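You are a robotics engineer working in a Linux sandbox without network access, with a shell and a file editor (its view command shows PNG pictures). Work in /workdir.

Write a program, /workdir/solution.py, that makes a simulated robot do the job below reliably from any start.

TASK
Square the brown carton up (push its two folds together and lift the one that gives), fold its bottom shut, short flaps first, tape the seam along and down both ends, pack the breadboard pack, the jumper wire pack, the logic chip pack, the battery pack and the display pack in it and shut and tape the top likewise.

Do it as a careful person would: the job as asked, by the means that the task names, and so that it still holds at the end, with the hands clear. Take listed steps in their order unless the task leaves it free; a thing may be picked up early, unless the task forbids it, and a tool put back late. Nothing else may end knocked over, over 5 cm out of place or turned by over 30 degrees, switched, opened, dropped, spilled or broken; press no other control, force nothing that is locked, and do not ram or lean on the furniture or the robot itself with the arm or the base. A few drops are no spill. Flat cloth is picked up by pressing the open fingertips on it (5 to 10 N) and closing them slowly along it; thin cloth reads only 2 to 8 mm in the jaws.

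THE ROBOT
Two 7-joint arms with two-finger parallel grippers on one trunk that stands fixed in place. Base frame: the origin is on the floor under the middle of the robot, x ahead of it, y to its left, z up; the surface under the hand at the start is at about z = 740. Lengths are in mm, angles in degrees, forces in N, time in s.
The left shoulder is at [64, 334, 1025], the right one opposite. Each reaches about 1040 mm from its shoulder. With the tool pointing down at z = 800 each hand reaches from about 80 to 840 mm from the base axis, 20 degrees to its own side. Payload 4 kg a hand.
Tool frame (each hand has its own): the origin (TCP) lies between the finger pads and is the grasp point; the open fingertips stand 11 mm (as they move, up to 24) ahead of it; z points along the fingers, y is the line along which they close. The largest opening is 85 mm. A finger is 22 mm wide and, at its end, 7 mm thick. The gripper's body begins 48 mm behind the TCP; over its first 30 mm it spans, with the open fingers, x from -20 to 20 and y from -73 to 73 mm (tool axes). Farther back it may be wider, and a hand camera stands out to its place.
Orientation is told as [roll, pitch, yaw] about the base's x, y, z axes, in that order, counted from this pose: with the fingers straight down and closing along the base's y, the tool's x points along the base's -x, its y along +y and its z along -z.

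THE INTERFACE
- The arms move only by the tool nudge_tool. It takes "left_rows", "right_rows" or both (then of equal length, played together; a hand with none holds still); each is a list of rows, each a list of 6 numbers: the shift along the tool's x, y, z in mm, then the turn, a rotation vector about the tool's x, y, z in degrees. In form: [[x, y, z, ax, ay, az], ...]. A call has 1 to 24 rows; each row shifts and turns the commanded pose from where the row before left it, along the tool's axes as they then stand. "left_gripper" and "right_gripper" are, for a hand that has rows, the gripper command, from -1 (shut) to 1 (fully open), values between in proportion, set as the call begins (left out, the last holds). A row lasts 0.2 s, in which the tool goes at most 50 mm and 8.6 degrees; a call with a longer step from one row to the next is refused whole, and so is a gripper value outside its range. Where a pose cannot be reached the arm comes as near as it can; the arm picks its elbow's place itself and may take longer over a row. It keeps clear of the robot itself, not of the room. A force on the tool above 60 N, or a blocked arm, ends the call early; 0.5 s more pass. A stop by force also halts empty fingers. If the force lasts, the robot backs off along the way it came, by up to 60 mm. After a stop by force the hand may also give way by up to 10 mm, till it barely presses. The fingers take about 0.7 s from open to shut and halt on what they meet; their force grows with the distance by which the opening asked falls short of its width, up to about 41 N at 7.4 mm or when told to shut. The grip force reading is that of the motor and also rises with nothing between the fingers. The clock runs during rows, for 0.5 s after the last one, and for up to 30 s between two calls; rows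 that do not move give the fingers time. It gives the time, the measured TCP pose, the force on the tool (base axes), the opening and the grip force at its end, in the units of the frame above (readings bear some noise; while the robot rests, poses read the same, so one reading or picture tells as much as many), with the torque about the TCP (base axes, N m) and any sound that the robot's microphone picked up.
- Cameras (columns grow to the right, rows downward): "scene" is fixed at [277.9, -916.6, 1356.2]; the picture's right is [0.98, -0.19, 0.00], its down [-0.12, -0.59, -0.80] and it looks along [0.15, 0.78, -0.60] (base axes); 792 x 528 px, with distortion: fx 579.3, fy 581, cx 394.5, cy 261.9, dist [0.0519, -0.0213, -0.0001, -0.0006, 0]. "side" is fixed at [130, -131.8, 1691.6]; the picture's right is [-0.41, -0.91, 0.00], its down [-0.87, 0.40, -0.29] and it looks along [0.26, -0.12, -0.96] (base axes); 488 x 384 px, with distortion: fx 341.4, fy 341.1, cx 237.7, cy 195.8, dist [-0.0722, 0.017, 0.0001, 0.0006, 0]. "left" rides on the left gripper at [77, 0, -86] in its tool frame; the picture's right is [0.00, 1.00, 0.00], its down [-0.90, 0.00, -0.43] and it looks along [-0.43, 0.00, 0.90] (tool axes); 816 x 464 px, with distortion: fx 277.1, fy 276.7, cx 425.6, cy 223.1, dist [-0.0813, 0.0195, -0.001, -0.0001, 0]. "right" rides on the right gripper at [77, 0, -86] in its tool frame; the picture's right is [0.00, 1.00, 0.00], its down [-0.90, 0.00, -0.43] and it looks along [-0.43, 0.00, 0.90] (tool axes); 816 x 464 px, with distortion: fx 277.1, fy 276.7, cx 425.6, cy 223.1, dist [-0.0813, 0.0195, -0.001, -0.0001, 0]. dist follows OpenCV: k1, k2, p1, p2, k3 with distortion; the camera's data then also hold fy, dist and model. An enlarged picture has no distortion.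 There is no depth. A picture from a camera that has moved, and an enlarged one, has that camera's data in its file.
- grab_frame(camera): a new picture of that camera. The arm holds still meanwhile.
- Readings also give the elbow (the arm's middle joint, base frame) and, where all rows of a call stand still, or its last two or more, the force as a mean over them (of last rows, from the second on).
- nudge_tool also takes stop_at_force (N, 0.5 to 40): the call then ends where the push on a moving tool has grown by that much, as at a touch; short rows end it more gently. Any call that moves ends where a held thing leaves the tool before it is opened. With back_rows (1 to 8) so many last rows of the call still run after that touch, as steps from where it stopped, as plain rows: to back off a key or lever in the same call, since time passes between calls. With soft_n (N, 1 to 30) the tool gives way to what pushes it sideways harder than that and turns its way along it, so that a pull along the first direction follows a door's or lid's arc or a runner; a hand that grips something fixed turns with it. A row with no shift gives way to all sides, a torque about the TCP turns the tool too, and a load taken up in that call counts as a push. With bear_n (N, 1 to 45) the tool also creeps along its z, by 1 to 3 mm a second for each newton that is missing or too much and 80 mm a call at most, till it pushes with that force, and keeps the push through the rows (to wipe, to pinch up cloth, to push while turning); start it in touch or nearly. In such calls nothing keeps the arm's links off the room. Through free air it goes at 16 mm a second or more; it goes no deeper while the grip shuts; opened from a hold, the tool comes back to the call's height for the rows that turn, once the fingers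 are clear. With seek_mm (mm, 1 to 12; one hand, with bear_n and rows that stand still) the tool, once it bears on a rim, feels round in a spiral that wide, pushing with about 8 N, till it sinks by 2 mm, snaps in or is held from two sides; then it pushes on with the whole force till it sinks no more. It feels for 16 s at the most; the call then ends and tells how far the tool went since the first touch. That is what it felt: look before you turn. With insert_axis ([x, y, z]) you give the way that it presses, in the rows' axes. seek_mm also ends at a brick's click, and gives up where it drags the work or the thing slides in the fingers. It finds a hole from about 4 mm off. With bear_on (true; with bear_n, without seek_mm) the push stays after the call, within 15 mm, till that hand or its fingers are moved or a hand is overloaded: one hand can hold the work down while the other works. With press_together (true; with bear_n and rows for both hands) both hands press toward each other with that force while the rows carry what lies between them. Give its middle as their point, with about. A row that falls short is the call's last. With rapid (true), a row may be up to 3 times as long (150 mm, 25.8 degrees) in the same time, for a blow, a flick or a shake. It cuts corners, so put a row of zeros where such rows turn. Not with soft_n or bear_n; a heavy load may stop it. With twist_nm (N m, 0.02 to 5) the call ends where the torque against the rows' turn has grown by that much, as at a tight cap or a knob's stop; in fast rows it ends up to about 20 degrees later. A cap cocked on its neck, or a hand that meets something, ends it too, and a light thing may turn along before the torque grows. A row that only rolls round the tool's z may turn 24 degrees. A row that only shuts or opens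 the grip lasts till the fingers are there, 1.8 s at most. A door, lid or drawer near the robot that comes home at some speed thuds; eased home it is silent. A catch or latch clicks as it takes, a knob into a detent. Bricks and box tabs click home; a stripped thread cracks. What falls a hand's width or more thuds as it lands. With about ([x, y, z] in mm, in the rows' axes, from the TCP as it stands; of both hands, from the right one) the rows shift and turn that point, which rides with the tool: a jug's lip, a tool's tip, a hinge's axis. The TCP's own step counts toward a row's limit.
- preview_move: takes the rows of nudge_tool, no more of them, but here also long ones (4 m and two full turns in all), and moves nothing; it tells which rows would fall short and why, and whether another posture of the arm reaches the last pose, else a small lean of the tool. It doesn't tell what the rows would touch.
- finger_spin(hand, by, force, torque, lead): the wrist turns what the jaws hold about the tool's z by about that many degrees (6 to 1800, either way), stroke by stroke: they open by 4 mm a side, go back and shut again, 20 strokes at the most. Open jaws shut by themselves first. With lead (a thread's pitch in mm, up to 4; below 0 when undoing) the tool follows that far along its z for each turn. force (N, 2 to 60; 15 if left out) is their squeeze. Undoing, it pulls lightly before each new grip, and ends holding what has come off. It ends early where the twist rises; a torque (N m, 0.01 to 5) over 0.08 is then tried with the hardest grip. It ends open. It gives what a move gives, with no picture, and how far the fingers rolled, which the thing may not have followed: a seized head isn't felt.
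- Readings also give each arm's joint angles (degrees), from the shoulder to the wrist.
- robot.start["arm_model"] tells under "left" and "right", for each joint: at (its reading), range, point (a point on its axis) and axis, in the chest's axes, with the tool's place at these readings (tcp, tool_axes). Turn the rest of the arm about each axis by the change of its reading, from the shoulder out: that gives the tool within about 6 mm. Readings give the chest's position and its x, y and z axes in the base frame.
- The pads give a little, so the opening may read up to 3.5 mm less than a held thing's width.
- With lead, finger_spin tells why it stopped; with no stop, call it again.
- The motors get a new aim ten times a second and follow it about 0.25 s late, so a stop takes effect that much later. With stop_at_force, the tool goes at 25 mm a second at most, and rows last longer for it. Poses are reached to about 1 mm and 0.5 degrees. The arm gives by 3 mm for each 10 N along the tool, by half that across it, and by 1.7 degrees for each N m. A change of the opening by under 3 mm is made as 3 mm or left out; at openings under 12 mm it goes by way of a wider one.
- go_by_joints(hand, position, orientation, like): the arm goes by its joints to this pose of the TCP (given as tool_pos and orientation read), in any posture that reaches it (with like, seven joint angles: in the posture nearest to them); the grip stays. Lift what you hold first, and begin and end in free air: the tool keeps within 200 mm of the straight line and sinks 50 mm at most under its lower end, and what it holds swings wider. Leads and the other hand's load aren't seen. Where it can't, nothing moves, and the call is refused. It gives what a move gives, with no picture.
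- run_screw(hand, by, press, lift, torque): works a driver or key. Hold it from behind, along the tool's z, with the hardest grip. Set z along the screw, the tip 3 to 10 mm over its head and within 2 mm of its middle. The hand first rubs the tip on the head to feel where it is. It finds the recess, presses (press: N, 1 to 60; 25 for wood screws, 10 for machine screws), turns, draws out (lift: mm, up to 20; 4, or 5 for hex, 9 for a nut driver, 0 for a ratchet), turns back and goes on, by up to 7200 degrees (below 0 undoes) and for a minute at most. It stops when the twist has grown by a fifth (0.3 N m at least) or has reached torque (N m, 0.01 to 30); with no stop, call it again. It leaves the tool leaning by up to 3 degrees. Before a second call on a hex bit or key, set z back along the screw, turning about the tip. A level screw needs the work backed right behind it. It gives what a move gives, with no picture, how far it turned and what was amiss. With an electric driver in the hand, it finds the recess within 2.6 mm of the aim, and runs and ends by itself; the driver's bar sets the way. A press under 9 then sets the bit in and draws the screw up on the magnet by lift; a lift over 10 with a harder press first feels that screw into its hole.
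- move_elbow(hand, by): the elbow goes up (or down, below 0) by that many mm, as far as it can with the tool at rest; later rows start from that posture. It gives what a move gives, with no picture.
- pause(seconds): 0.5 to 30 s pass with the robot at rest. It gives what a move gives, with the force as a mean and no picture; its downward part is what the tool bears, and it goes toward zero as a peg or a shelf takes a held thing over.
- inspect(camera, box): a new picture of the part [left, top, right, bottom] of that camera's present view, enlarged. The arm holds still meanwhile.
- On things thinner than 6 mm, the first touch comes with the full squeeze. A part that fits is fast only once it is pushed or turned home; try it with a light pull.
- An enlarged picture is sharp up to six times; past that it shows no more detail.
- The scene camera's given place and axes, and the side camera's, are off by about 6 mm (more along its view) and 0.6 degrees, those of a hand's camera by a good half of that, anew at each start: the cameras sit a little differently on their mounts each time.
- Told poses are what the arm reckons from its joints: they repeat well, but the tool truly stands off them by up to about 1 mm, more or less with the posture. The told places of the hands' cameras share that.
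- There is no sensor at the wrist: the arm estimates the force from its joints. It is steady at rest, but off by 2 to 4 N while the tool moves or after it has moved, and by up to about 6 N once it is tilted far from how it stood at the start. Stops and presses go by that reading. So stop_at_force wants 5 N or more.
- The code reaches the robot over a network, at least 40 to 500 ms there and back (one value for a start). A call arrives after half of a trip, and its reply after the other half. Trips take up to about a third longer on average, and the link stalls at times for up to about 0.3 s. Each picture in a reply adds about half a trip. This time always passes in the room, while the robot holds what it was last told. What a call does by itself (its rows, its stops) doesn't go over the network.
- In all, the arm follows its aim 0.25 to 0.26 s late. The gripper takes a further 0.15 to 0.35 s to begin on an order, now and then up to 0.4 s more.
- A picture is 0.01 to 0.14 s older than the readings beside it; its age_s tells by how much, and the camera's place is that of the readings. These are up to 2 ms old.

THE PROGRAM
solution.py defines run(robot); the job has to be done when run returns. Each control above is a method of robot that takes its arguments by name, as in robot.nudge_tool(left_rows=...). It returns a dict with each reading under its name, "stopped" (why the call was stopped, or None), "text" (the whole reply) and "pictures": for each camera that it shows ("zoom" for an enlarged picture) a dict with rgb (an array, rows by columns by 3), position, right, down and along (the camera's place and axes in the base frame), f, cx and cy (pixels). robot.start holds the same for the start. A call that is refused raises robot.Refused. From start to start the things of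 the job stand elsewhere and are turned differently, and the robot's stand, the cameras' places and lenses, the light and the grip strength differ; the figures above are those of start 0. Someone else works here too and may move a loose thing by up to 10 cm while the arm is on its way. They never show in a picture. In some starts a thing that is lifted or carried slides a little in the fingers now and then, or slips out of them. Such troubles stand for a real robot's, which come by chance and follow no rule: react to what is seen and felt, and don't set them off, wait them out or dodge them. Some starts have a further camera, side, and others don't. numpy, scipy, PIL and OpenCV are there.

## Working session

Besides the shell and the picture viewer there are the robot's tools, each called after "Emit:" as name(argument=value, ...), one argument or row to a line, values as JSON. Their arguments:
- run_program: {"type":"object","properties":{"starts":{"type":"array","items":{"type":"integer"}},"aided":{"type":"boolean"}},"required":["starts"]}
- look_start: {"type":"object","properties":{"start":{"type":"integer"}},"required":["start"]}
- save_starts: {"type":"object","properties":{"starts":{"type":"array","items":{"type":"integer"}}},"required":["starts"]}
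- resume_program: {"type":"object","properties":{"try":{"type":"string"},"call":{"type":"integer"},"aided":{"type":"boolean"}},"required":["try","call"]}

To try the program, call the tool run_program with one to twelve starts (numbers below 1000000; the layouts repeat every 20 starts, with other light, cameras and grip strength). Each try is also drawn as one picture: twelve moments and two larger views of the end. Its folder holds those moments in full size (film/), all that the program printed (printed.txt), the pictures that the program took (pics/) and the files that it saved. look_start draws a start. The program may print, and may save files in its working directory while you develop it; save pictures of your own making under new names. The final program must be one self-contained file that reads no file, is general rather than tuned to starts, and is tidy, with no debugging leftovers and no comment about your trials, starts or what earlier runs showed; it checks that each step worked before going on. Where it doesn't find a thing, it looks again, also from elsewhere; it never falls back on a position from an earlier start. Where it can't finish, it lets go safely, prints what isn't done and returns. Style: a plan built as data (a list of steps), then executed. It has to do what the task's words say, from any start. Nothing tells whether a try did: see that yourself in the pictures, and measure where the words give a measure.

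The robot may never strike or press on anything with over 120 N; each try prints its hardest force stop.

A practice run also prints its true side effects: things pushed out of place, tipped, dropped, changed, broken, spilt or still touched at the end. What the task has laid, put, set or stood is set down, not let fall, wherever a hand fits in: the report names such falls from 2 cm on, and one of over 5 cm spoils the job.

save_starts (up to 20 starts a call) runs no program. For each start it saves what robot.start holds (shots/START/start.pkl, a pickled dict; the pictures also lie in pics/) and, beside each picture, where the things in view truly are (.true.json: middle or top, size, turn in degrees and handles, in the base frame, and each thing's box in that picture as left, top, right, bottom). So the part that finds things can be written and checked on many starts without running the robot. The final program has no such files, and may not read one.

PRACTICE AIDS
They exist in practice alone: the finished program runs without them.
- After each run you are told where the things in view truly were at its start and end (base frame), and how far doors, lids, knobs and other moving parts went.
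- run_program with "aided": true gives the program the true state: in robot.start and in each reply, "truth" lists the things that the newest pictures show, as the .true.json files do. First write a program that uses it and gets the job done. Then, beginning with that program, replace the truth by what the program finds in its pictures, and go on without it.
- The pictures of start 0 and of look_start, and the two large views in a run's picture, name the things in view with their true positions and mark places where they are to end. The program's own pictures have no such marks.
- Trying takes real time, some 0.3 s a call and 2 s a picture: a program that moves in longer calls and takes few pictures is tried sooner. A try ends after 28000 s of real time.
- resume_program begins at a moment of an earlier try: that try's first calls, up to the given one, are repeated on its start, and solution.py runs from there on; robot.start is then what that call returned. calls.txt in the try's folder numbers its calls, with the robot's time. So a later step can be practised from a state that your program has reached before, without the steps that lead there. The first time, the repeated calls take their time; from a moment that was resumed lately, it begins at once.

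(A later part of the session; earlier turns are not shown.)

Emit:
run_program(
  starts=[17,13,2,0,4,5,7,8,11,19],
  aided=true,
)

```text
start 17: the program ran to its end; ended at 46 s after 24 calls; force stops 1, the hardest at 60 N; side effects: tape gun is still touched; picture: runs/044_start17/film.png
truly, at the start (base frame, mm): brown carton middle [382.0, -163.0, 742.0], turned -77.0 degrees; breadboard pack middle [479.0, 35.0, 753.0], turned 83.0 degrees; brown carton inside top [344.0, -172.0, 818.0], turned -77.0 degrees; jumper wire pack middle [499.0, 118.0, 758.0], turned 83.0 degrees; logic chip pack middle [365.0, 47.0, 756.0], turned 83.0 degrees; battery pack middle [397.0, 128.0, 757.0], turned 83.0 degrees; display pack middle [306.0, 138.0, 755.0], turned 83.0 degrees; brown carton back wall middle [417.0, -309.0, 751.0], turned to 178.0 degrees (shut 90.0, open 0.0); brown carton back top flap middle [498.0, -289.0, 751.0], turned to 0.0 degrees (shut 90.0, open 0.0); brown carton back bottom flap middle [335.0, -328.0, 751.0], turned to 0.0 degrees (shut 90.0, open 0.0); red tape gun middle [405.0, -512.0, 769.0], turned 7.0 degrees; brown carton front top flap middle [464.0, -144.0, 742.0], turned to 0.0 degrees (shut 90.0, open 0.0); black goods tray middle [405.0, 84.0, 746.0], turned 83.0 degrees; brown carton left wall middle [375.0, -134.0, 748.0], turned to 2.0 degrees (shut 90.0, open 0.0); brown carton left top flap middle [453.0, -115.0, 748.0], turned to 0.0 degrees (shut 90.0, open 0.0); brown carton front bottom flap middle [301.0, -182.0, 742.0], turned to 0.0 degrees (shut 90.0, open 0.0)
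truly, at the end (base frame, mm): brown carton middle [382.0, -163.0, 742.0], turned -77.0 degrees; breadboard pack middle [479.0, 35.0, 753.0], turned 83.0 degrees; brown carton inside top [344.0, -172.0, 818.0], turned -77.0 degrees; jumper wire pack middle [499.0, 118.0, 758.0], turned 83.0 degrees; logic chip pack middle [365.0, 47.0, 756.0], turned 83.0 degrees; battery pack middle [397.0, 128.0, 757.0], turned 83.0 degrees; display pack middle [306.0, 138.0, 755.0], turned 83.0 degrees; red tape gun middle [375.0, -524.0, 769.0], turned 7.0 degrees; brown carton front bottom flap middle [301.0, -182.0, 742.0], turned to 0.0 degrees (shut 90.0, open 0.0); brown carton back bottom flap middle [335.0, -328.0, 751.0], turned to 0.0 degrees (shut 90.0, open 0.0); brown carton left bottom flap middle [297.0, -152.0, 748.0], turned to 0.0 degrees (shut 90.0, open 0.0); brown carton back wall middle [417.0, -309.0, 751.0], turned to 178.0 degrees (shut 90.0, open 0.0); brown carton left wall middle [375.0, -134.0, 748.0], turned to 2.0 degrees (shut 90.0, open 0.0); brown carton front top flap middle [464.0, -144.0, 742.0], turned to 0.0 degrees (shut 90.0, open 0.0); brown carton left top flap middle [453.0, -115.0, 748.0], turned to 0.0 degrees (shut 90.0, open 0.0); brown carton back top flap middle [498.0, -289.0, 751.0], turned to 0.0 degrees (shut 90.0, open 0.0)
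truly, parts that move: brown carton back wall turns from 90 (shut) to 0 (open) degrees: 178 at the start, 178 to 178 on the way, 178 at the end; brown carton back top flap turns from 90 (shut) to 0 (open) degrees: 0 at the start, 0 to 0 on the way, 0 at the end; brown carton back bottom flap turns from 90 (shut) to 0 (open) degrees: 0 at the start, 0 to 0 on the way, 0 at the end; brown carton front top flap turns from 90 (shut) to 0 (open) degrees: 0 at the start, 0 to 0 on the way, 0 at the end; brown carton left wall turns from 90 (shut) to 0 (open) degrees: 2 at the start, 2 to 2 on the way, 2 at the end; brown carton left top flap turns from 90 (shut) to 0 (open) degrees: 0 at the start, 0 to 0 on the way, 0 at the end; brown carton front bottom flap turns from 90 (shut) to 0 (open) degrees: 0 at the start, 0 to 0 on the way, 0 at the end; brown carton left bottom flap turns from 90 (shut) to 0 (open) degrees: 0 at the start, 0 to 0 on the way, 0 at the end

start 13: the program ran to its end; ended at 469 s after 196 calls; force stops 0; side effects: none; picture: runs/044_start13/film.png
truly, at the start (base frame, mm): brown carton middle [475.0, -192.0, 742.0], turned -86.0 degrees; breadboard pack middle [526.0, 26.0, 753.0], turned 85.0 degrees; brown carton inside top [435.0, -195.0, 818.0], turned -86.0 degrees; jumper wire pack middle [544.0, 110.0, 758.0], turned 85.0 degrees; logic chip pack middle [412.0, 35.0, 756.0], turned 85.0 degrees; battery pack middle [441.0, 117.0, 757.0], turned 85.0 degrees; display pack middle [351.0, 125.0, 755.0], turned 85.0 degrees; black goods tray middle [450.0, 74.0, 746.0], turned 85.0 degrees; brown carton back wall middle [486.0, -342.0, 751.0], turned to 178.0 degrees (shut 90.0, open 0.0); brown carton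 left wall middle [472.0, -162.0, 748.0], turned to 2.0 degrees (shut 90.0, open 0.0); brown carton back top flap middle [570.0, -336.0, 751.0], turned to 0.0 degrees (shut 90.0, open 0.0); brown carton back bottom flap middle [402.0, -348.0, 751.0], turned to 0.0 degrees (shut 90.0, open 0.0); brown carton front top flap middle [558.0, -186.0, 742.0], turned to 0.0 degrees (shut 90.0, open 0.0); brown carton front bottom flap middle [391.0, -199.0, 742.0], turned to 0.0 degrees (shut 90.0, open 0.0); brown carton left top flap middle [552.0, -156.0, 748.0], turned to 0.0 degrees (shut 90.0, open 0.0); brown carton left bottom flap middle [393.0, -168.0, 748.0], turned to 0.0 degrees (shut 90.0, open 0.0)
truly, at the end (base frame, mm): brown carton middle [366.0, -220.0, 787.0], turned 70.0 degrees; breadboard pack middle [451.0, -211.0, 756.0], turned -20.0 degrees; brown carton inside top [438.0, -246.0, 748.0], turned 70.0 degrees; jumper wire pack middle [541.0, 104.0, 758.0], turned 89.0 degrees; logic chip pack middle [412.0, 35.0, 756.0], turned 85.0 degrees; battery pack middle [441.0, 117.0, 757.0], turned 85.0 degrees; display pack middle [351.0, 125.0, 755.0], turned 85.0 degrees; black goods tray middle [450.0, 74.0, 746.0], turned 85.0 degrees; orange resistor module middle [578.0, 298.0, 767.0], turned -90.0 degrees; brown carton left top flap middle [403.0, -344.0, 867.0], turned to 0.4 degrees (shut 90.0, open 0.0); link module middle [629.0, 298.0, 767.0], turned -90.0 degrees; brown carton back top flap middle [512.0, -269.0, 871.0], turned to -0.0 degrees (shut 90.0, open 0.0); transistor module middle [680.0, 298.0, 767.0], turned -90.0 degrees; brown resistor module middle [578.0, 343.0, 767.0], turned -90.0 degrees; link module middle [629.0, 343.0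, 767.0], turned -90.0 degrees; brown carton right top flap middle [475.0, -144.0, 867.0], turned to -0.0 degrees (shut 90.0, open 0.0)
truly, parts that move: brown carton back wall turns from 90 (shut) to 0 (open) degrees: 178 at the start, 45 to 178 on the way, 91.5 at the end; brown carton left wall turns from 90 (shut) to 0 (open) degrees: 2 at the start, 2 to 93.4 on the way, 88.5 at the end; brown carton back top flap turns from 90 (shut) to 0 (open) degrees: 0 at the start, -1.3 to 2.1 on the way, -0 at the end; brown carton back bottom flap turns from 90 (shut) to 0 (open) degrees: 0 at the start, -0.2 to 90.3 on the way, 89.9 at the end; brown carton front top flap turns from 90 (shut) to 0 (open) degrees: 0 at the start, -1.3 to 2.5 on the way, -0.5 at the end; brown carton front bottom flap turns from 90 (shut) to 0 (open) degrees: 0 at the start, 0 to 90.3 on the way, 90 at the end; brown carton left top flap turns from 90 (shut) to 0 (open) degrees: 0 at the start, 0 to 0.4 on the way, 0.4 at the end; brown carton left bottom flap turns from 90 (shut) to 0 (open) degrees: 0 at the start, 0 to 123.8 on the way, 89.7 at the end

start 2: the program ran to its end; ended at 414 s after 196 calls; force stops 0; side effects: pack wires is still touched; picture: runs/044_start2/film.png
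truly, at the start (base frame, mm): brown carton middle [473.0, -131.0, 742.0], turned -85.0 degrees; breadboard pack middle [575.0, 95.0, 753.0], turned 95.0 degrees; brown carton inside top [434.0, -134.0, 818.0], turned -85.0 degrees; jumper wire pack middle [577.0, 180.0, 758.0], turned 95.0 degrees; logic chip pack middle [460.0, 82.0, 756.0], turned 95.0 degrees; battery pack middle [475.0, 168.0, 757.0], turned 95.0 degrees; display pack middle [384.0, 160.0, 755.0], turned 95.0 degrees; black goods tray middle [491.0, 127.0, 746.0], turned 95.0 degrees; brown carton back wall middle [486.0, -280.0, 751.0], turned to 178.0 degrees (shut 90.0, open 0.0); orange resistor module middle [578.0, 348.0, 767.0], turned -90.0 degrees; brown carton back bottom flap middle [403.0, -288.0, 751.0], turned to 0.0 degrees (shut 90.0, open 0.0); brown carton back top flap middle [570.0, -273.0, 751.0], turned to 0.0 degrees (shut 90.0, open 0.0); link module middle [629.0, 348.0, 767.0], turned -90.0 degrees; brown resistor module middle [578.0, 393.0, 767.0], turned -90.0 degrees; brown carton left wall middle [471.0, -101.0, 748.0], turned to 2.0 degrees (shut 90.0, open 0.0); transistor module middle [680.0, 348.0, 767.0], turned -90.0 degrees
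truly, at the end (base frame, mm): brown carton middle [355.0, -210.0, 787.0], turned 70.0 degrees; breadboard pack middle [439.0, -202.0, 756.0], turned -20.0 degrees; brown carton inside top [427.0, -236.0, 748.0], turned 70.0 degrees; jumper wire pack middle [559.0, 108.0, 758.0], turned 99.0 degrees; logic chip pack middle [461.0, 83.0, 756.0], turned 95.0 degrees; battery pack middle [475.0, 168.0, 757.0], turned 95.0 degrees; display pack middle [384.0, 160.0, 755.0], turned 95.0 degrees; black goods tray middle [492.0, 128.0, 746.0], turned 95.0 degrees; brown carton left top flap middle [392.0, -335.0, 867.0], turned to 0.4 degrees (shut 90.0, open 0.0); orange resistor module middle [578.0, 348.0, 767.0], turned -90.0 degrees; link module middle [629.0, 348.0, 767.0], turned -90.0 degrees; brown carton back top flap middle [501.0, -259.0, 871.0], turned to -0.2 degrees (shut 90.0, open 0.0); transistor module middle [680.0, 348.0, 767.0], turned -90.0 degrees; brown resistor module middle [578.0, 393.0, 767.0], turned -90.0 degrees; red tape gun middle [515.0, -514.0, 769.0], turned -1.0 degrees; brown carton right wall middle [464.0, -134.0, 787.0], turned to 88.8 degrees (shut 90.0, open 0.0)
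truly, parts that move: brown carton back wall turns from 90 (shut) to 0 (open) degrees: 178 at the start, 45 to 178 on the way, 91.2 at the end; brown carton back bottom flap turns from 90 (shut) to 0 (open) degrees: 0 at the start, -0.2 to 90.3 on the way, 90 at the end; brown carton back top flap turns from 90 (shut) to 0 (open) degrees: 0 at the start, -1.2 to 2.3 on the way, -0.2 at the end; brown carton left wall turns from 90 (shut) to 0 (open) degrees: 2 at the start, 2 to 135 on the way, 88.8 at the end; brown carton left bottom flap turns from 90 (shut) to 0 (open) degrees: 0 at the start, 0 to 124.1 on the way, 89.9 at the end; brown carton front bottom flap turns from 90 (shut) to 0 (open) degrees: 0 at the start, 0 to 90.3 on the way, 90.2 at the end; brown carton left top flap turns from 90 (shut) to 0 (open) degrees: 0 at the start, 0 to 0.4 on the way, 0.4 at the end; brown carton front top flap turns from 90 (shut) to 0 (open) degrees: 0 at the start, -0.8 to 3 on the way, 0.1 at the end

start 0: the program ran to its end; ended at 34 s after 12 calls; force stops 0; side effects: none; picture: runs/044_start0/film.png
truly, at the start (base frame, mm): brown carton middle [425.0, -276.0, 742.0], turned -89.0 degrees; breadboard pack middle [325.0, 36.0, 753.0], turned -102.0 degrees; brown carton inside top [386.0, -277.0, 818.0], turned -89.0 degrees; jumper wire pack middle [297.0, -45.0, 758.0], turned -102.0 degrees; logic chip pack middle [438.0, 14.0, 756.0], turned -102.0 degrees; battery pack middle [399.0, -64.0, 757.0], turned -102.0 degrees; display pack middle [488.0, -82.0, 755.0], turned -102.0 degrees; black goods tray middle [395.0, -20.0, 746.0], turned -102.0 degrees; orange resistor module middle [528.0, 198.0, 767.0], turned -90.0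 degrees; brown carton back wall middle [428.0, -426.0, 751.0], turned to 178.0 degrees (shut 90.0, open 0.0); brown carton left bottom flap middle [345.0, -248.0, 748.0], turned to 0.0 degrees (shut 90.0, open 0.0); brown carton left wall middle [425.0, -246.0, 748.0], turned to 2.0 degrees (shut 90.0, open 0.0); brown carton right wall middle [428.0, -457.0, 744.0], turned to 2.0 degrees (shut 90.0, open 0.0); red tape gun middle [427.0, -593.0, 769.0], turned -4.0 degrees; brown carton back top flap middle [512.0, -425.0, 751.0], turned to 0.0 degrees (shut 90.0, open 0.0); brown carton back bottom flap middle [344.0, -428.0, 751.0], turned to 0.0 degrees (shut 90.0, open 0.0)
truly, at the end (base frame, mm): brown carton middle [425.0, -276.0, 742.0], turned -89.0 degrees; breadboard pack middle [325.0, 36.0, 753.0], turned -102.0 degrees; brown carton inside top [386.0, -277.0, 818.0], turned -89.0 degrees; jumper wire pack middle [297.0, -45.0, 758.0], turned -102.0 degrees; logic chip pack middle [438.0, 14.0, 756.0], turned -102.0 degrees; battery pack middle [399.0, -64.0, 757.0], turned -102.0 degrees; display pack middle [488.0, -82.0, 755.0], turned -102.0 degrees; black goods tray middle [395.0, -20.0, 746.0], turned -102.0 degrees; brown carton left bottom flap middle [345.0, -248.0, 748.0], turned to 0.0 degrees (shut 90.0, open 0.0); brown carton left wall middle [425.0, -246.0, 748.0], turned to 2.0 degrees (shut 90.0, open 0.0); brown carton front bottom flap middle [341.0, -278.0, 742.0], turned to 0.0 degrees (shut 90.0, open 0.0); red tape gun middle [427.0, -593.0, 769.0], turned -4.0 degrees; brown carton left top flap middle [505.0, -245.0, 748.0], turned to 0.0 degrees (shut 90.0, open 0.0); orange resistor module middle [528.0, 198.0, 767.0],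 turned -90.0 degrees; brown carton front top flap middle [509.0, -275.0, 742.0], turned to 0.0 degrees (shut 90.0, open 0.0); brown carton right top flap middle [508.0, -455.0, 744.0], turned to -0.0 degrees (shut 90.0, open 0.0)
truly, parts that move: brown carton back wall turns from 90 (shut) to 0 (open) degrees: 178 at the start, 178 to 178 on the way, 178 at the end; brown carton left bottom flap turns from 90 (shut) to 0 (open) degrees: 0 at the start, 0 to 0 on the way, 0 at the end; brown carton left wall turns from 90 (shut) to 0 (open) degrees: 2 at the start, 2 to 2 on the way, 2 at the end; brown carton right wall turns from 90 (shut) to 0 (open) degrees: 2 at the start, 2 to 2 on the way, 2 at the end; brown carton back top flap turns from 90 (shut) to 0 (open) degrees: 0 at the start, 0 to 0 on the way, 0 at the end; brown carton back bottom flap turns from 90 (shut) to 0 (open) degrees: 0 at the start, 0 to 0 on the way, 0 at the end; brown carton right bottom flap turns from 90 (shut) to 0 (open) degrees: -0 at the start, -0 to -0 on the way, -0 at the end; brown carton right top flap turns from 90 (shut) to 0 (open) degrees: -0 at the start, -0 to -0 on the way, -0 at the end

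start 4: the program ran to its end; ended at 30 s after 12 calls; force stops 0; side effects: none; picture: runs/044_start4/film.png
truly, at the start (base frame, mm): brown carton middle [404.0, -274.0, 742.0], turned -85.0 degrees; breadboard pack middle [521.0, 94.0, 753.0], turned -172.0 degrees; brown carton inside top [365.0, -278.0, 818.0], turned -85.0 degrees; jumper wire pack middle [436.0, 93.0, 758.0], turned -172.0 degrees; logic chip pack middle [538.0, -20.0, 756.0], turned -172.0 degrees; battery pack middle [452.0, -9.0, 757.0], turned -172.0 degrees; display pack middle [464.0, -99.0, 755.0], turned -172.0 degrees; brown carton back top flap middle [502.0, -415.0, 751.0], turned to 0.0 degrees (shut 90.0, open 0.0); brown carton back wall middle [419.0, -423.0, 751.0], turned to 178.0 degrees (shut 90.0, open 0.0); brown carton right top flap middle [501.0, -445.0, 744.0], turned to -0.0 degrees (shut 90.0, open 0.0); brown carton right wall middle [421.0, -453.0, 744.0], turned to 2.0 degrees (shut 90.0, open 0.0); brown carton back bottom flap middle [335.0, -431.0, 751.0], turned to 0.0 degrees (shut 90.0, open 0.0); brown carton right bottom flap middle [342.0, -461.0, 744.0], turned to -0.0 degrees (shut 90.0, open 0.0); red tape gun middle [399.0, -632.0, 769.0], turned 4.0 degrees; brown carton front top flap middle [488.0, -266.0, 742.0], turned to 0.0 degrees (shut 90.0, open 0.0); black goods tray middle [492.0, 9.0, 746.0], turned -172.0 degrees
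truly, at the end (base frame, mm): brown carton middle [404.0, -274.0, 742.0], turned -85.0 degrees; breadboard pack middle [521.0, 94.0, 753.0], turned -172.0 degrees; brown carton inside top [365.0, -278.0, 818.0], turned -85.0 degrees; jumper wire pack middle [436.0, 93.0, 758.0], turned -172.0 degrees; logic chip pack middle [538.0, -20.0, 756.0], turned -172.0 degrees; battery pack middle [452.0, -9.0, 757.0], turned -172.0 degrees; display pack middle [464.0, -99.0, 755.0], turned -172.0 degrees; black goods tray middle [492.0, 9.0, 746.0], turned -172.0 degrees; orange resistor module middle [528.0, 198.0, 767.0], turned -90.0 degrees; link module middle [579.0, 198.0, 767.0], turned -90.0 degrees; brown resistor module middle [528.0, 243.0, 767.0], turned -90.0 degrees; brown carton left top flap middle [481.0, -236.0, 748.0], turned to 0.0 degrees (shut 90.0, open 0.0); brown carton left wall middle [401.0, -244.0, 748.0], turned to 2.0 degrees (shut 90.0, open 0.0); transistor module middle [630.0, 198.0, 767.0], turned -90.0 degrees; link module middle [579.0, 243.0, 767.0], turned -90.0 degrees; red tape gun middle [399.0, -632.0, 769.0], turned 4.0 degrees
truly, parts that move: brown carton back top flap turns from 90 (shut) to 0 (open) degrees: 0 at the start, 0 to 0 on the way, 0 at the end; brown carton back wall turns from 90 (shut) to 0 (open) degrees: 178 at the start, 178 to 178 on the way, 178 at the end; brown carton right top flap turns from 90 (shut) to 0 (open) degrees: -0 at the start, -0 to -0 on the way, -0 at the end; brown carton right wall turns from 90 (shut) to 0 (open) degrees: 2 at the start, 2 to 2 on the way, 2 at the end; brown carton back bottom flap turns from 90 (shut) to 0 (open) degrees: 0 at the start, 0 to 0 on the way, 0 at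 the end; brown carton right bottom flap turns from 90 (shut) to 0 (open) degrees: -0 at the start, -0 to -0 on the way, -0 at the end; brown carton front top flap turns from 90 (shut) to 0 (open) degrees: 0 at the start, 0 to 0 on the way, 0 at the end; brown carton left wall turns from 90 (shut) to 0 (open) degrees: 2 at the start, 2 to 2 on the way, 2 at the end

start 5: the program ran to its end; ended at 24 s after 12 calls; force stops 0; side effects: none; picture: runs/044_start5/film.png
truly, at the start (base frame, mm): brown carton middle [447.0, -223.0, 742.0], turned -59.0 degrees; breadboard pack middle [366.0, 11.0, 753.0], turned 2.0 degrees; brown carton inside top [413.0, -244.0, 818.0], turned -59.0 degrees; jumper wire pack middle [451.0, 5.0, 758.0], turned 2.0 degrees; logic chip pack middle [360.0, 126.0, 756.0], turned 2.0 degrees; battery pack middle [445.0, 107.0, 757.0], turned 2.0 degrees; display pack middle [441.0, 198.0, 755.0], turned 2.0 degrees; orange resistor module middle [578.0, 248.0, 767.0], turned -90.0 degrees; link module middle [629.0, 248.0, 767.0], turned -90.0 degrees; black goods tray middle [403.0, 93.0, 746.0], turned 2.0 degrees; brown resistor module middle [578.0, 293.0, 767.0], turned -90.0 degrees; transistor module middle [680.0, 248.0, 767.0], turned -90.0 degrees; link module middle [629.0, 293.0, 767.0], turned -90.0 degrees; carton leaflet middle [719.0, -111.0, 873.0], turned -72.0 degrees; brown carton back wall middle [524.0, -352.0, 751.0], turned to 178.0 degrees (shut 90.0, open 0.0); orange resistor module middle [680.0, 293.0, 767.0], turned -90.0 degrees
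truly, at the end (base frame, mm): brown carton middle [447.0, -223.0, 742.0], turned -59.0 degrees; breadboard pack middle [366.0, 11.0, 753.0], turned 2.0 degrees; brown carton inside top [413.0, -244.0, 818.0], turned -59.0 degrees; jumper wire pack middle [451.0, 5.0, 758.0], turned 2.0 degrees; logic chip pack middle [360.0, 126.0, 756.0], turned 2.0 degrees; battery pack middle [445.0, 107.0, 757.0], turned 2.0 degrees; display pack middle [441.0, 198.0, 755.0], turned 2.0 degrees; black goods tray middle [403.0, 93.0, 746.0], turned 2.0 degrees; orange resistor module middle [578.0, 248.0, 767.0], turned -90.0 degrees; red tape gun middle [510.0, -573.0, 769.0], turned -18.0 degrees; brown carton left top flap middle [501.0, -157.0, 748.0], turned to 0.0 degrees (shut 90.0, open 0.0); brown resistor module middle [578.0, 293.0, 767.0], turned -90.0 degrees; brown carton left wall middle [432.0, -198.0, 748.0], turned to 2.0 degrees (shut 90.0, open 0.0); link module middle [629.0, 248.0, 767.0], turned -90.0 degrees; brown carton front top flap middle [519.0, -181.0, 742.0], turned to 0.0 degrees (shut 90.0, open 0.0); transistor module middle [578.0, 338.0, 767.0], turned -90.0 degrees
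truly, parts that move: brown carton back wall turns from 90 (shut) to 0 (open) degrees: 178 at the start, 178 to 178 on the way, 178 at the end; brown carton back bottom flap turns from 90 (shut) to 0 (open) degrees: 0 at the start, 0 to 0 on the way, 0 at the end; brown carton left top flap turns from 90 (shut) to 0 (open) degrees: 0 at the start, 0 to 0 on the way, 0 at the end; brown carton left wall turns from 90 (shut) to 0 (open) degrees: 2 at the start, 2 to 2 on the way, 2 at the end; brown carton front bottom flap turns from 90 (shut) to 0 (open) degrees: 0 at the start, 0 to 0 on the way, 0 at the end; brown carton left bottom flap turns from 90 (shut) to 0 (open) degrees: 0 at the start, 0 to 0 on the way, 0 at the end; brown carton front top flap turns from 90 (shut) to 0 (open) degrees: 0 at the start, 0 to 0 on the way, 0 at the end; brown carton back top flap turns from 90 (shut) to 0 (open) degrees: 0 at the start, 0 to 0 on the way, 0 at the end

start 7: the program ran to its end; ended at 34 s after 12 calls; force stops 0; side effects: none; picture: runs/044_start7/film.png
truly, at the start (base frame, mm): brown carton middle [386.0, -276.0, 742.0], turned -84.0 degrees; breadboard pack middle [463.0, 83.0, 753.0], turned 170.0 degrees; brown carton inside top [347.0, -280.0, 818.0], turned -84.0 degrees; jumper wire pack middle [381.0, 107.0, 758.0], turned 170.0 degrees; logic chip pack middle [446.0, -30.0, 756.0], turned 170.0 degrees; battery pack middle [366.0, 5.0, 757.0], turned 170.0 degrees; display pack middle [351.0, -84.0, 755.0], turned 170.0 degrees; black goods tray middle [410.0, 11.0, 746.0], turned 170.0 degrees; brown carton back top flap middle [485.0, -417.0, 751.0], turned to 0.0 degrees (shut 90.0, open 0.0); orange resistor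 module middle [528.0, 198.0, 767.0], turned -90.0 degrees; brown carton back wall middle [401.0, -425.0, 751.0], turned to 178.0 degrees (shut 90.0, open 0.0); brown carton right wall middle [404.0, -455.0, 744.0], turned to 2.0 degrees (shut 90.0, open 0.0); red tape gun middle [435.0, -593.0, 769.0], turned 2.0 degrees; brown carton left wall middle [383.0, -246.0, 748.0], turned to 2.0 degrees (shut 90.0, open 0.0); link module middle [579.0, 198.0, 767.0], turned -90.0 degrees; brown carton left top flap middle [463.0, -238.0, 748.0], turned to 0.0 degrees (shut 90.0, open 0.0)
truly, at the end (base frame, mm): brown carton middle [386.0, -276.0, 742.0], turned -84.0 degrees; breadboard pack middle [463.0, 83.0, 753.0], turned 170.0 degrees; brown carton inside top [347.0, -280.0, 818.0], turned -84.0 degrees; jumper wire pack middle [381.0, 107.0, 758.0], turned 170.0 degrees; logic chip pack middle [446.0, -30.0, 756.0], turned 170.0 degrees; battery pack middle [366.0, 5.0, 757.0], turned 170.0 degrees; display pack middle [351.0, -84.0, 755.0], turned 170.0 degrees; black goods tray middle [410.0, 11.0, 746.0], turned 170.0 degrees; orange resistor module middle [528.0, 198.0, 767.0], turned -90.0 degrees; brown carton left wall middle [383.0, -246.0, 748.0], turned to 2.0 degrees (shut 90.0, open 0.0); red tape gun middle [435.0, -593.0, 769.0], turned 2.0 degrees; brown carton left bottom flap middle [304.0, -254.0, 748.0], turned to 0.0 degrees (shut 90.0, open 0.0); brown carton left top flap middle [463.0, -238.0, 748.0], turned to 0.0 degrees (shut 90.0, open 0.0); brown resistor module middle [528.0, 243.0, 767.0], turned -90.0 degrees; link module middle [579.0, 198.0, 767.0], turned -90.0 degrees; brown carton front bottom flap middle [303.0, -284.0,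 742.0], turned to 0.0 degrees (shut 90.0, open 0.0)
truly, parts that move: brown carton back top flap turns from 90 (shut) to 0 (open) degrees: 0 at the start, 0 to 0 on the way, 0 at the end; brown carton back wall turns from 90 (shut) to 0 (open) degrees: 178 at the start, 178 to 178 on the way, 178 at the end; brown carton right wall turns from 90 (shut) to 0 (open) degrees: 2 at the start, 2 to 2 on the way, 2 at the end; brown carton left wall turns from 90 (shut) to 0 (open) degrees: 2 at the start, 2 to 2 on the way, 2 at the end; brown carton left top flap turns from 90 (shut) to 0 (open) degrees: 0 at the start, 0 to 0 on the way, 0 at the end; brown carton right bottom flap turns from 90 (shut) to 0 (open) degrees: -0 at the start, -0 to -0 on the way, -0 at the end; brown carton back bottom flap turns from 90 (shut) to 0 (open) degrees: 0 at the start, 0 to 0 on the way, 0 at the end; brown carton front top flap turns from 90 (shut) to 0 (open) degrees: 0 at the start, 0 to 0 on the way, 0 at the end

start 8: the program ran to its end; ended at 31 s after 12 calls; force stops 0; side effects: none; picture: runs/044_start8/film.png
truly, at the start (base frame, mm): brown carton middle [434.0, -113.0, 742.0], turned -90.0 degrees; breadboard pack middle [414.0, 287.0, 753.0], turned 166.0 degrees; brown carton inside top [395.0, -113.0, 818.0], turned -90.0 degrees; jumper wire pack middle [334.0, 317.0, 758.0], turned 166.0 degrees; logic chip pack middle [387.0, 175.0, 756.0], turned 166.0 degrees; battery pack middle [311.0, 217.0, 757.0], turned 166.0 degrees; display pack middle [288.0, 129.0, 755.0], turned 166.0 degrees; orange resistor module middle [528.0, 348.0, 767.0], turned -90.0 degrees; link module middle [579.0, 348.0, 767.0], turned -90.0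 degrees; brown resistor module middle [528.0, 393.0, 767.0], turned -90.0 degrees; carton leaflet middle [711.0, -78.0, 873.0], turned -108.0 degrees; brown carton left top flap middle [514.0, -83.0, 748.0], turned to 0.0 degrees (shut 90.0, open 0.0); brown carton front top flap middle [518.0, -114.0, 742.0], turned to 0.0 degrees (shut 90.0, open 0.0); transistor module middle [630.0, 348.0, 767.0], turned -90.0 degrees; link module middle [579.0, 393.0, 767.0], turned -90.0 degrees; brown carton back top flap middle [518.0, -263.0, 751.0], turned to 0.0 degrees (shut 90.0, open 0.0)
truly, at the end (base frame, mm): brown carton middle [434.0, -113.0, 742.0], turned -90.0 degrees; breadboard pack middle [414.0, 287.0, 753.0], turned 166.0 degrees; brown carton inside top [395.0, -113.0, 818.0], turned -90.0 degrees; jumper wire pack middle [334.0, 317.0, 758.0], turned 166.0 degrees; logic chip pack middle [387.0, 175.0, 756.0], turned 166.0 degrees; battery pack middle [311.0, 217.0, 757.0], turned 166.0 degrees; display pack middle [288.0, 129.0, 755.0], turned 166.0 degrees; black goods tray middle [355.0, 219.0, 746.0], turned 166.0 degrees; orange resistor module middle [528.0, 348.0, 767.0], turned -90.0 degrees; brown resistor module middle [528.0, 393.0, 767.0], turned -90.0 degrees; link module middle [579.0, 348.0, 767.0], turned -90.0 degrees; red tape gun middle [457.0, -453.0, 769.0], turned 3.0 degrees; transistor module middle [528.0, 438.0, 767.0], turned -90.0 degrees; brown carton left bottom flap middle [354.0, -83.0, 748.0], turned to 0.0 degrees (shut 90.0, open 0.0); link module middle [579.0, 393.0, 767.0], turned -90.0 degrees; brown carton left wall middle [434.0, -83.0, 748.0], turned to 2.0 degrees (shut 90.0, open 0.0)
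truly, parts that move: brown carton left top flap turns from 90 (shut) to 0 (open) degrees: 0 at the start, 0 to 0 on the way, 0 at the end; brown carton front top flap turns from 90 (shut) to 0 (open) degrees: 0 at the start, 0 to 0 on the way, 0 at the end; brown carton back top flap turns from 90 (shut) to 0 (open) degrees: 0 at the start, 0 to 0 on the way, 0 at the end; brown carton left bottom flap turns from 90 (shut) to 0 (open) degrees: 0 at the start, 0 to 0 on the way, 0 at the end; brown carton left wall turns from 90 (shut) to 0 (open) degrees: 2 at the start, 2 to 2 on the way, 2 at the end; brown carton front bottom flap turns from 90 (shut) to 0 (open) degrees: 0 at the start, 0 to 0 on the way, 0 at the end; brown carton right bottom flap turns from 90 (shut) to 0 (open) degrees: -0 at the start, -0 to -0 on the way, -0 at the end; brown carton back bottom flap turns from 90 (shut) to 0 (open) degrees: 0 at the start, 0 to 0 on the way, 0 at the end

start 11: the program ran to its end; ended at 18 s after 10 calls; force stops 0; side effects: none; picture: runs/044_start11/film.png
truly, at the start (base frame, mm): brown carton middle [542.0, -270.0, 742.0], turned -79.0 degrees; breadboard pack middle [598.0, -44.0, 753.0], turned 81.0 degrees; brown carton inside top [503.0, -278.0, 818.0], turned -79.0 degrees; jumper wire pack middle [621.0, 38.0, 758.0], turned 81.0 degrees; logic chip pack middle [484.0, -28.0, 756.0], turned 81.0 degrees; battery pack middle [519.0, 51.0, 757.0], turned 81.0 degrees; display pack middle [429.0, 65.0, 755.0], turned 81.0 degrees; brown carton left bottom flap middle [458.0, -256.0, 748.0], turned to 0.0 degrees (shut 90.0, open 0.0); brown carton front bottom flap middle [459.0, -286.0, 742.0], turned to 0.0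 degrees (shut 90.0, open 0.0); brown carton left wall middle [536.0, -241.0, 748.0], turned to 2.0 degrees (shut 90.0, open 0.0); brown carton back bottom flap middle [488.0, -433.0, 751.0], turned to 0.0 degrees (shut 90.0, open 0.0); brown carton back wall middle [570.0, -417.0, 751.0], turned to 178.0 degrees (shut 90.0, open 0.0); transistor module middle [628.0, 338.0, 767.0], turned -90.0 degrees; brown carton right bottom flap middle [497.0, -462.0, 744.0], turned to -0.0 degrees (shut 90.0, open 0.0); brown carton left top flap middle [615.0, -226.0, 748.0], turned to 0.0 degrees (shut 90.0, open 0.0); brown carton front top flap middle [624.0, -254.0, 742.0], turned to 0.0 degrees (shut 90.0, open 0.0)
truly, at the end (base frame, mm): brown carton middle [542.0, -270.0, 742.0], turned -79.0 degrees; breadboard pack middle [598.0, -44.0, 753.0], turned 81.0 degrees; brown carton inside top [503.0, -278.0, 818.0], turned -79.0 degrees; jumper wire pack middle [621.0, 38.0, 758.0], turned 81.0 degrees; logic chip pack middle [484.0, -28.0, 756.0], turned 81.0 degrees; battery pack middle [519.0, 51.0, 757.0], turned 81.0 degrees; display pack middle [429.0, 65.0, 755.0], turned 81.0 degrees; brown carton left bottom flap middle [458.0, -256.0, 748.0], turned to 0.0 degrees (shut 90.0, open 0.0); brown carton front bottom flap middle [459.0, -286.0, 742.0], turned to 0.0 degrees (shut 90.0, open 0.0); brown carton left wall middle [536.0, -241.0, 748.0], turned to 2.0 degrees (shut 90.0, open 0.0); brown carton back bottom flap middle [488.0, -433.0, 751.0], turned to 0.0 degrees (shut 90.0, open 0.0); brown carton left top flap middle [615.0, -226.0, 748.0], turned to 0.0 degrees (shut 90.0, open 0.0); brown carton back wall middle [570.0, -417.0, 751.0], turned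 to 178.0 degrees (shut 90.0, open 0.0); brown carton front top flap middle [624.0, -254.0, 742.0], turned to 0.0 degrees (shut 90.0, open 0.0); brown carton right bottom flap middle [497.0, -462.0, 744.0], turned to -0.0 degrees (shut 90.0, open 0.0); brown carton right wall middle [576.0, -447.0, 744.0], turned to 2.0 degrees (shut 90.0, open 0.0)
truly, parts that move: brown carton left bottom flap turns from 90 (shut) to 0 (open) degrees: 0 at the start, 0 to 0 on the way, 0 at the end; brown carton front bottom flap turns from 90 (shut) to 0 (open) degrees: 0 at the start, 0 to 0 on the way, 0 at the end; brown carton left wall turns from 90 (shut) to 0 (open) degrees: 2 at the start, 2 to 2 on the way, 2 at the end; brown carton back bottom flap turns from 90 (shut) to 0 (open) degrees: 0 at the start, 0 to 0 on the way, 0 at the end; brown carton back wall turns from 90 (shut) to 0 (open) degrees: 178 at the start, 178 to 178 on the way, 178 at the end; brown carton right bottom flap turns from 90 (shut) to 0 (open) degrees: -0 at the start, -0 to -0 on the way, -0 at the end; brown carton left top flap turns from 90 (shut) to 0 (open) degrees: 0 at the start, 0 to 0 on the way, 0 at the end; brown carton front top flap turns from 90 (shut) to 0 (open) degrees: 0 at the start, 0 to 0 on the way, 0 at the end

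start 19: the program ran to its end; ended at 26 s after 12 calls; force stops 0; side effects: none; picture: runs/044_start19/film.png
truly, at the start (base frame, mm): brown carton middle [480.0, -233.0, 742.0], turned -113.0 degrees; breadboard pack middle [434.0, 190.0, 753.0], turned -179.0 degrees; brown carton inside top [444.0, -217.0, 818.0], turned -113.0 degrees; jumper wire pack middle [349.0, 198.0, 758.0], turned -179.0 degrees; logic chip pack middle [439.0, 75.0, 756.0], turned -179.0 degrees; battery pack middle [354.0, 95.0, 757.0], turned -179.0 degrees; display pack middle [357.0, 4.0, 755.0], turned -179.0 degrees; orange resistor module middle [528.0, 248.0, 767.0], turned -90.0 degrees; link module middle [579.0, 248.0, 767.0], turned -90.0 degrees; brown resistor module middle [528.0, 293.0, 767.0], turned -90.0 degrees; transistor module middle [630.0, 248.0, 767.0], turned -90.0 degrees; link module middle [579.0, 293.0, 767.0], turned -90.0 degrees; orange resistor module middle [630.0, 293.0, 767.0], turned -90.0 degrees; transistor module middle [528.0, 338.0, 767.0], turned -90.0 degrees; black goods tray middle [396.0, 109.0, 746.0], turned -179.0 degrees; orange resistor module middle [579.0, 338.0, 767.0], turned -90.0 degrees
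truly, at the end (base frame, mm): brown carton middle [480.0, -233.0, 742.0], turned -113.0 degrees; breadboard pack middle [434.0, 190.0, 753.0], turned -179.0 degrees; brown carton inside top [444.0, -217.0, 818.0], turned -113.0 degrees; jumper wire pack middle [349.0, 198.0, 758.0], turned -179.0 degrees; logic chip pack middle [439.0, 75.0, 756.0], turned -179.0 degrees; battery pack middle [354.0, 95.0, 757.0], turned -179.0 degrees; display pack middle [357.0, 4.0, 755.0], turned -179.0 degrees; black goods tray middle [396.0, 109.0, 746.0], turned -179.0 degrees; orange resistor module middle [528.0, 248.0, 767.0], turned -90.0 degrees; brown resistor module middle [528.0, 293.0, 767.0], turned -90.0 degrees; red tape gun middle [410.0, -594.0, 769.0], turned -8.0 degrees; link module middle [579.0, 248.0, 767.0], turned -90.0 degrees; transistor module middle [528.0, 338.0, 767.0], turned -90.0 degrees; link module middle [579.0, 293.0, 767.0], turned -90.0 degrees; brown carton left bottom flap middle [419.0, -174.0, 748.0], turned to 0.0 degrees (shut 90.0, open 0.0); transistor module middle [630.0, 248.0, 767.0], turned -90.0 degrees
truly, parts that move: brown carton back wall turns from 90 (shut) to 0 (open) degrees: 178 at the start, 178 to 178 on the way, 178 at the end; brown carton back top flap turns from 90 (shut) to 0 (open) degrees: 0 at the start, 0 to 0 on the way, 0 at the end; brown carton back bottom flap turns from 90 (shut) to 0 (open) degrees: 0 at the start, 0 to 0 on the way, 0 at the end; brown carton left bottom flap turns from 90 (shut) to 0 (open) degrees: 0 at the start, 0 to 0 on the way, 0 at the end; brown carton left wall turns from 90 (shut) to 0 (open) degrees: 2 at the start, 2 to 2 on the way, 2 at the end; brown carton front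 bottom flap turns from 90 (shut) to 0 (open) degrees: 0 at the start, 0 to 0 on the way, 0 at the end; brown carton left top flap turns from 90 (shut) to 0 (open) degrees: 0 at the start, 0 to 0 on the way, 0 at the end; brown carton front top flap turns from 90 (shut) to 0 (open) degrees: 0 at the start, 0 to 0 on the way, 0 at the end
```

```bash
cd /workdir; for d in runs/044*; do echo $d $(tail -2 $d/log.txt | cut -c1-250); done
```

```text
runs/044_start0 J#9 left [ 72 75 4 2 10 98 -70] (425, -276) -89.0 [427.0, -593.0, 769.0] -4.0
runs/044_start11 TROUBLE a pose was out of reach [] trouble #9 t17 |l d(0.0,0.0,0.0) F(-1,3,0) w85 |r d(0.1,1.1,-0.0) F(1,1,1) w85 | C(542,-270,742)y-79 t0 lw=2 [62.2, 70.6, -0.3, 1.1, 13.3, 100.8, -59.0] [-43.8, 18.9, -8.4, 83.7, -6.5, 65.6, 38.0]
runs/044_start13 TROUBLE the left hand lost what it held ['pack:878', 'move_one:268', 'move:253', 'check_holds:274'] trouble #195 t468 |l d(0.0,0.0,0.0) F(3,-1,-2) w6 |r d(0.0,0.0,0.0) F(-1,-1,3) w40 | C(366,-220,787)y70 t90 [23.5, 49.7, 4.7, 63.2, -7.8, 81.7, -13.1] [-24.0, 27.8, -7.1, 73.9, -4.5, 84.6, -51.8]
runs/044_start17 TROUBLE the arm was stopped: stopped in row 2 (right hand): the force on the tool passed its limit at 60 N (the readings are from after the stop); the commanded pose is now the measured one ['move:263'] trouble #23 t45 |l d(0.0,0.0,0.0) F(1,0,-0) w85 |r d(0.0,0.0,0.0) F(2,0,1) w22 M0.03 | C(382,-163,742)y-77 t0 lw=2 [71.5, 45.7, 0.0, 65.1, 15.6, 64.9, -77.9] [-44.2, 36.5, -16.1, 117.2, 25.9, 37.5, 16.0]
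runs/044_start19 (480, -233) -113.0 [410.0, -594.0, 769.0] -8.0
runs/044_start2 TROUBLE the fingers did not close on the jumper wire pack ['pack:876'] trouble #195 t413 |l d(0.3,-0.7,-0.5) F(1,1,5) w33 |r d(-0.1,-0.0,0.0) F(1,-1,-0) w40 | C(355,-210,787)y70 t90 [34.5, 61.0, 35.2, 67.9, -36.8, 75.9, -5.3] [-23.9, 26.1, -7.6, 76.7, -4.7, 83.4, -52.2]
runs/044_start4 (404, -274) -85.0 [399.0, -632.0, 769.0] 4.0
runs/044_start5 (447, -223) -59.0 [510.0, -573.0, 769.0] -18.0
runs/044_start7 (386, -276) -84.0 [435.0, -593.0, 769.0] 2.0
runs/044_start8 (434, -113) -90.0 [457.0, -453.0, 769.0] 3.0 J#11 left [ -30 29 -85 145 67 44 -107]
```

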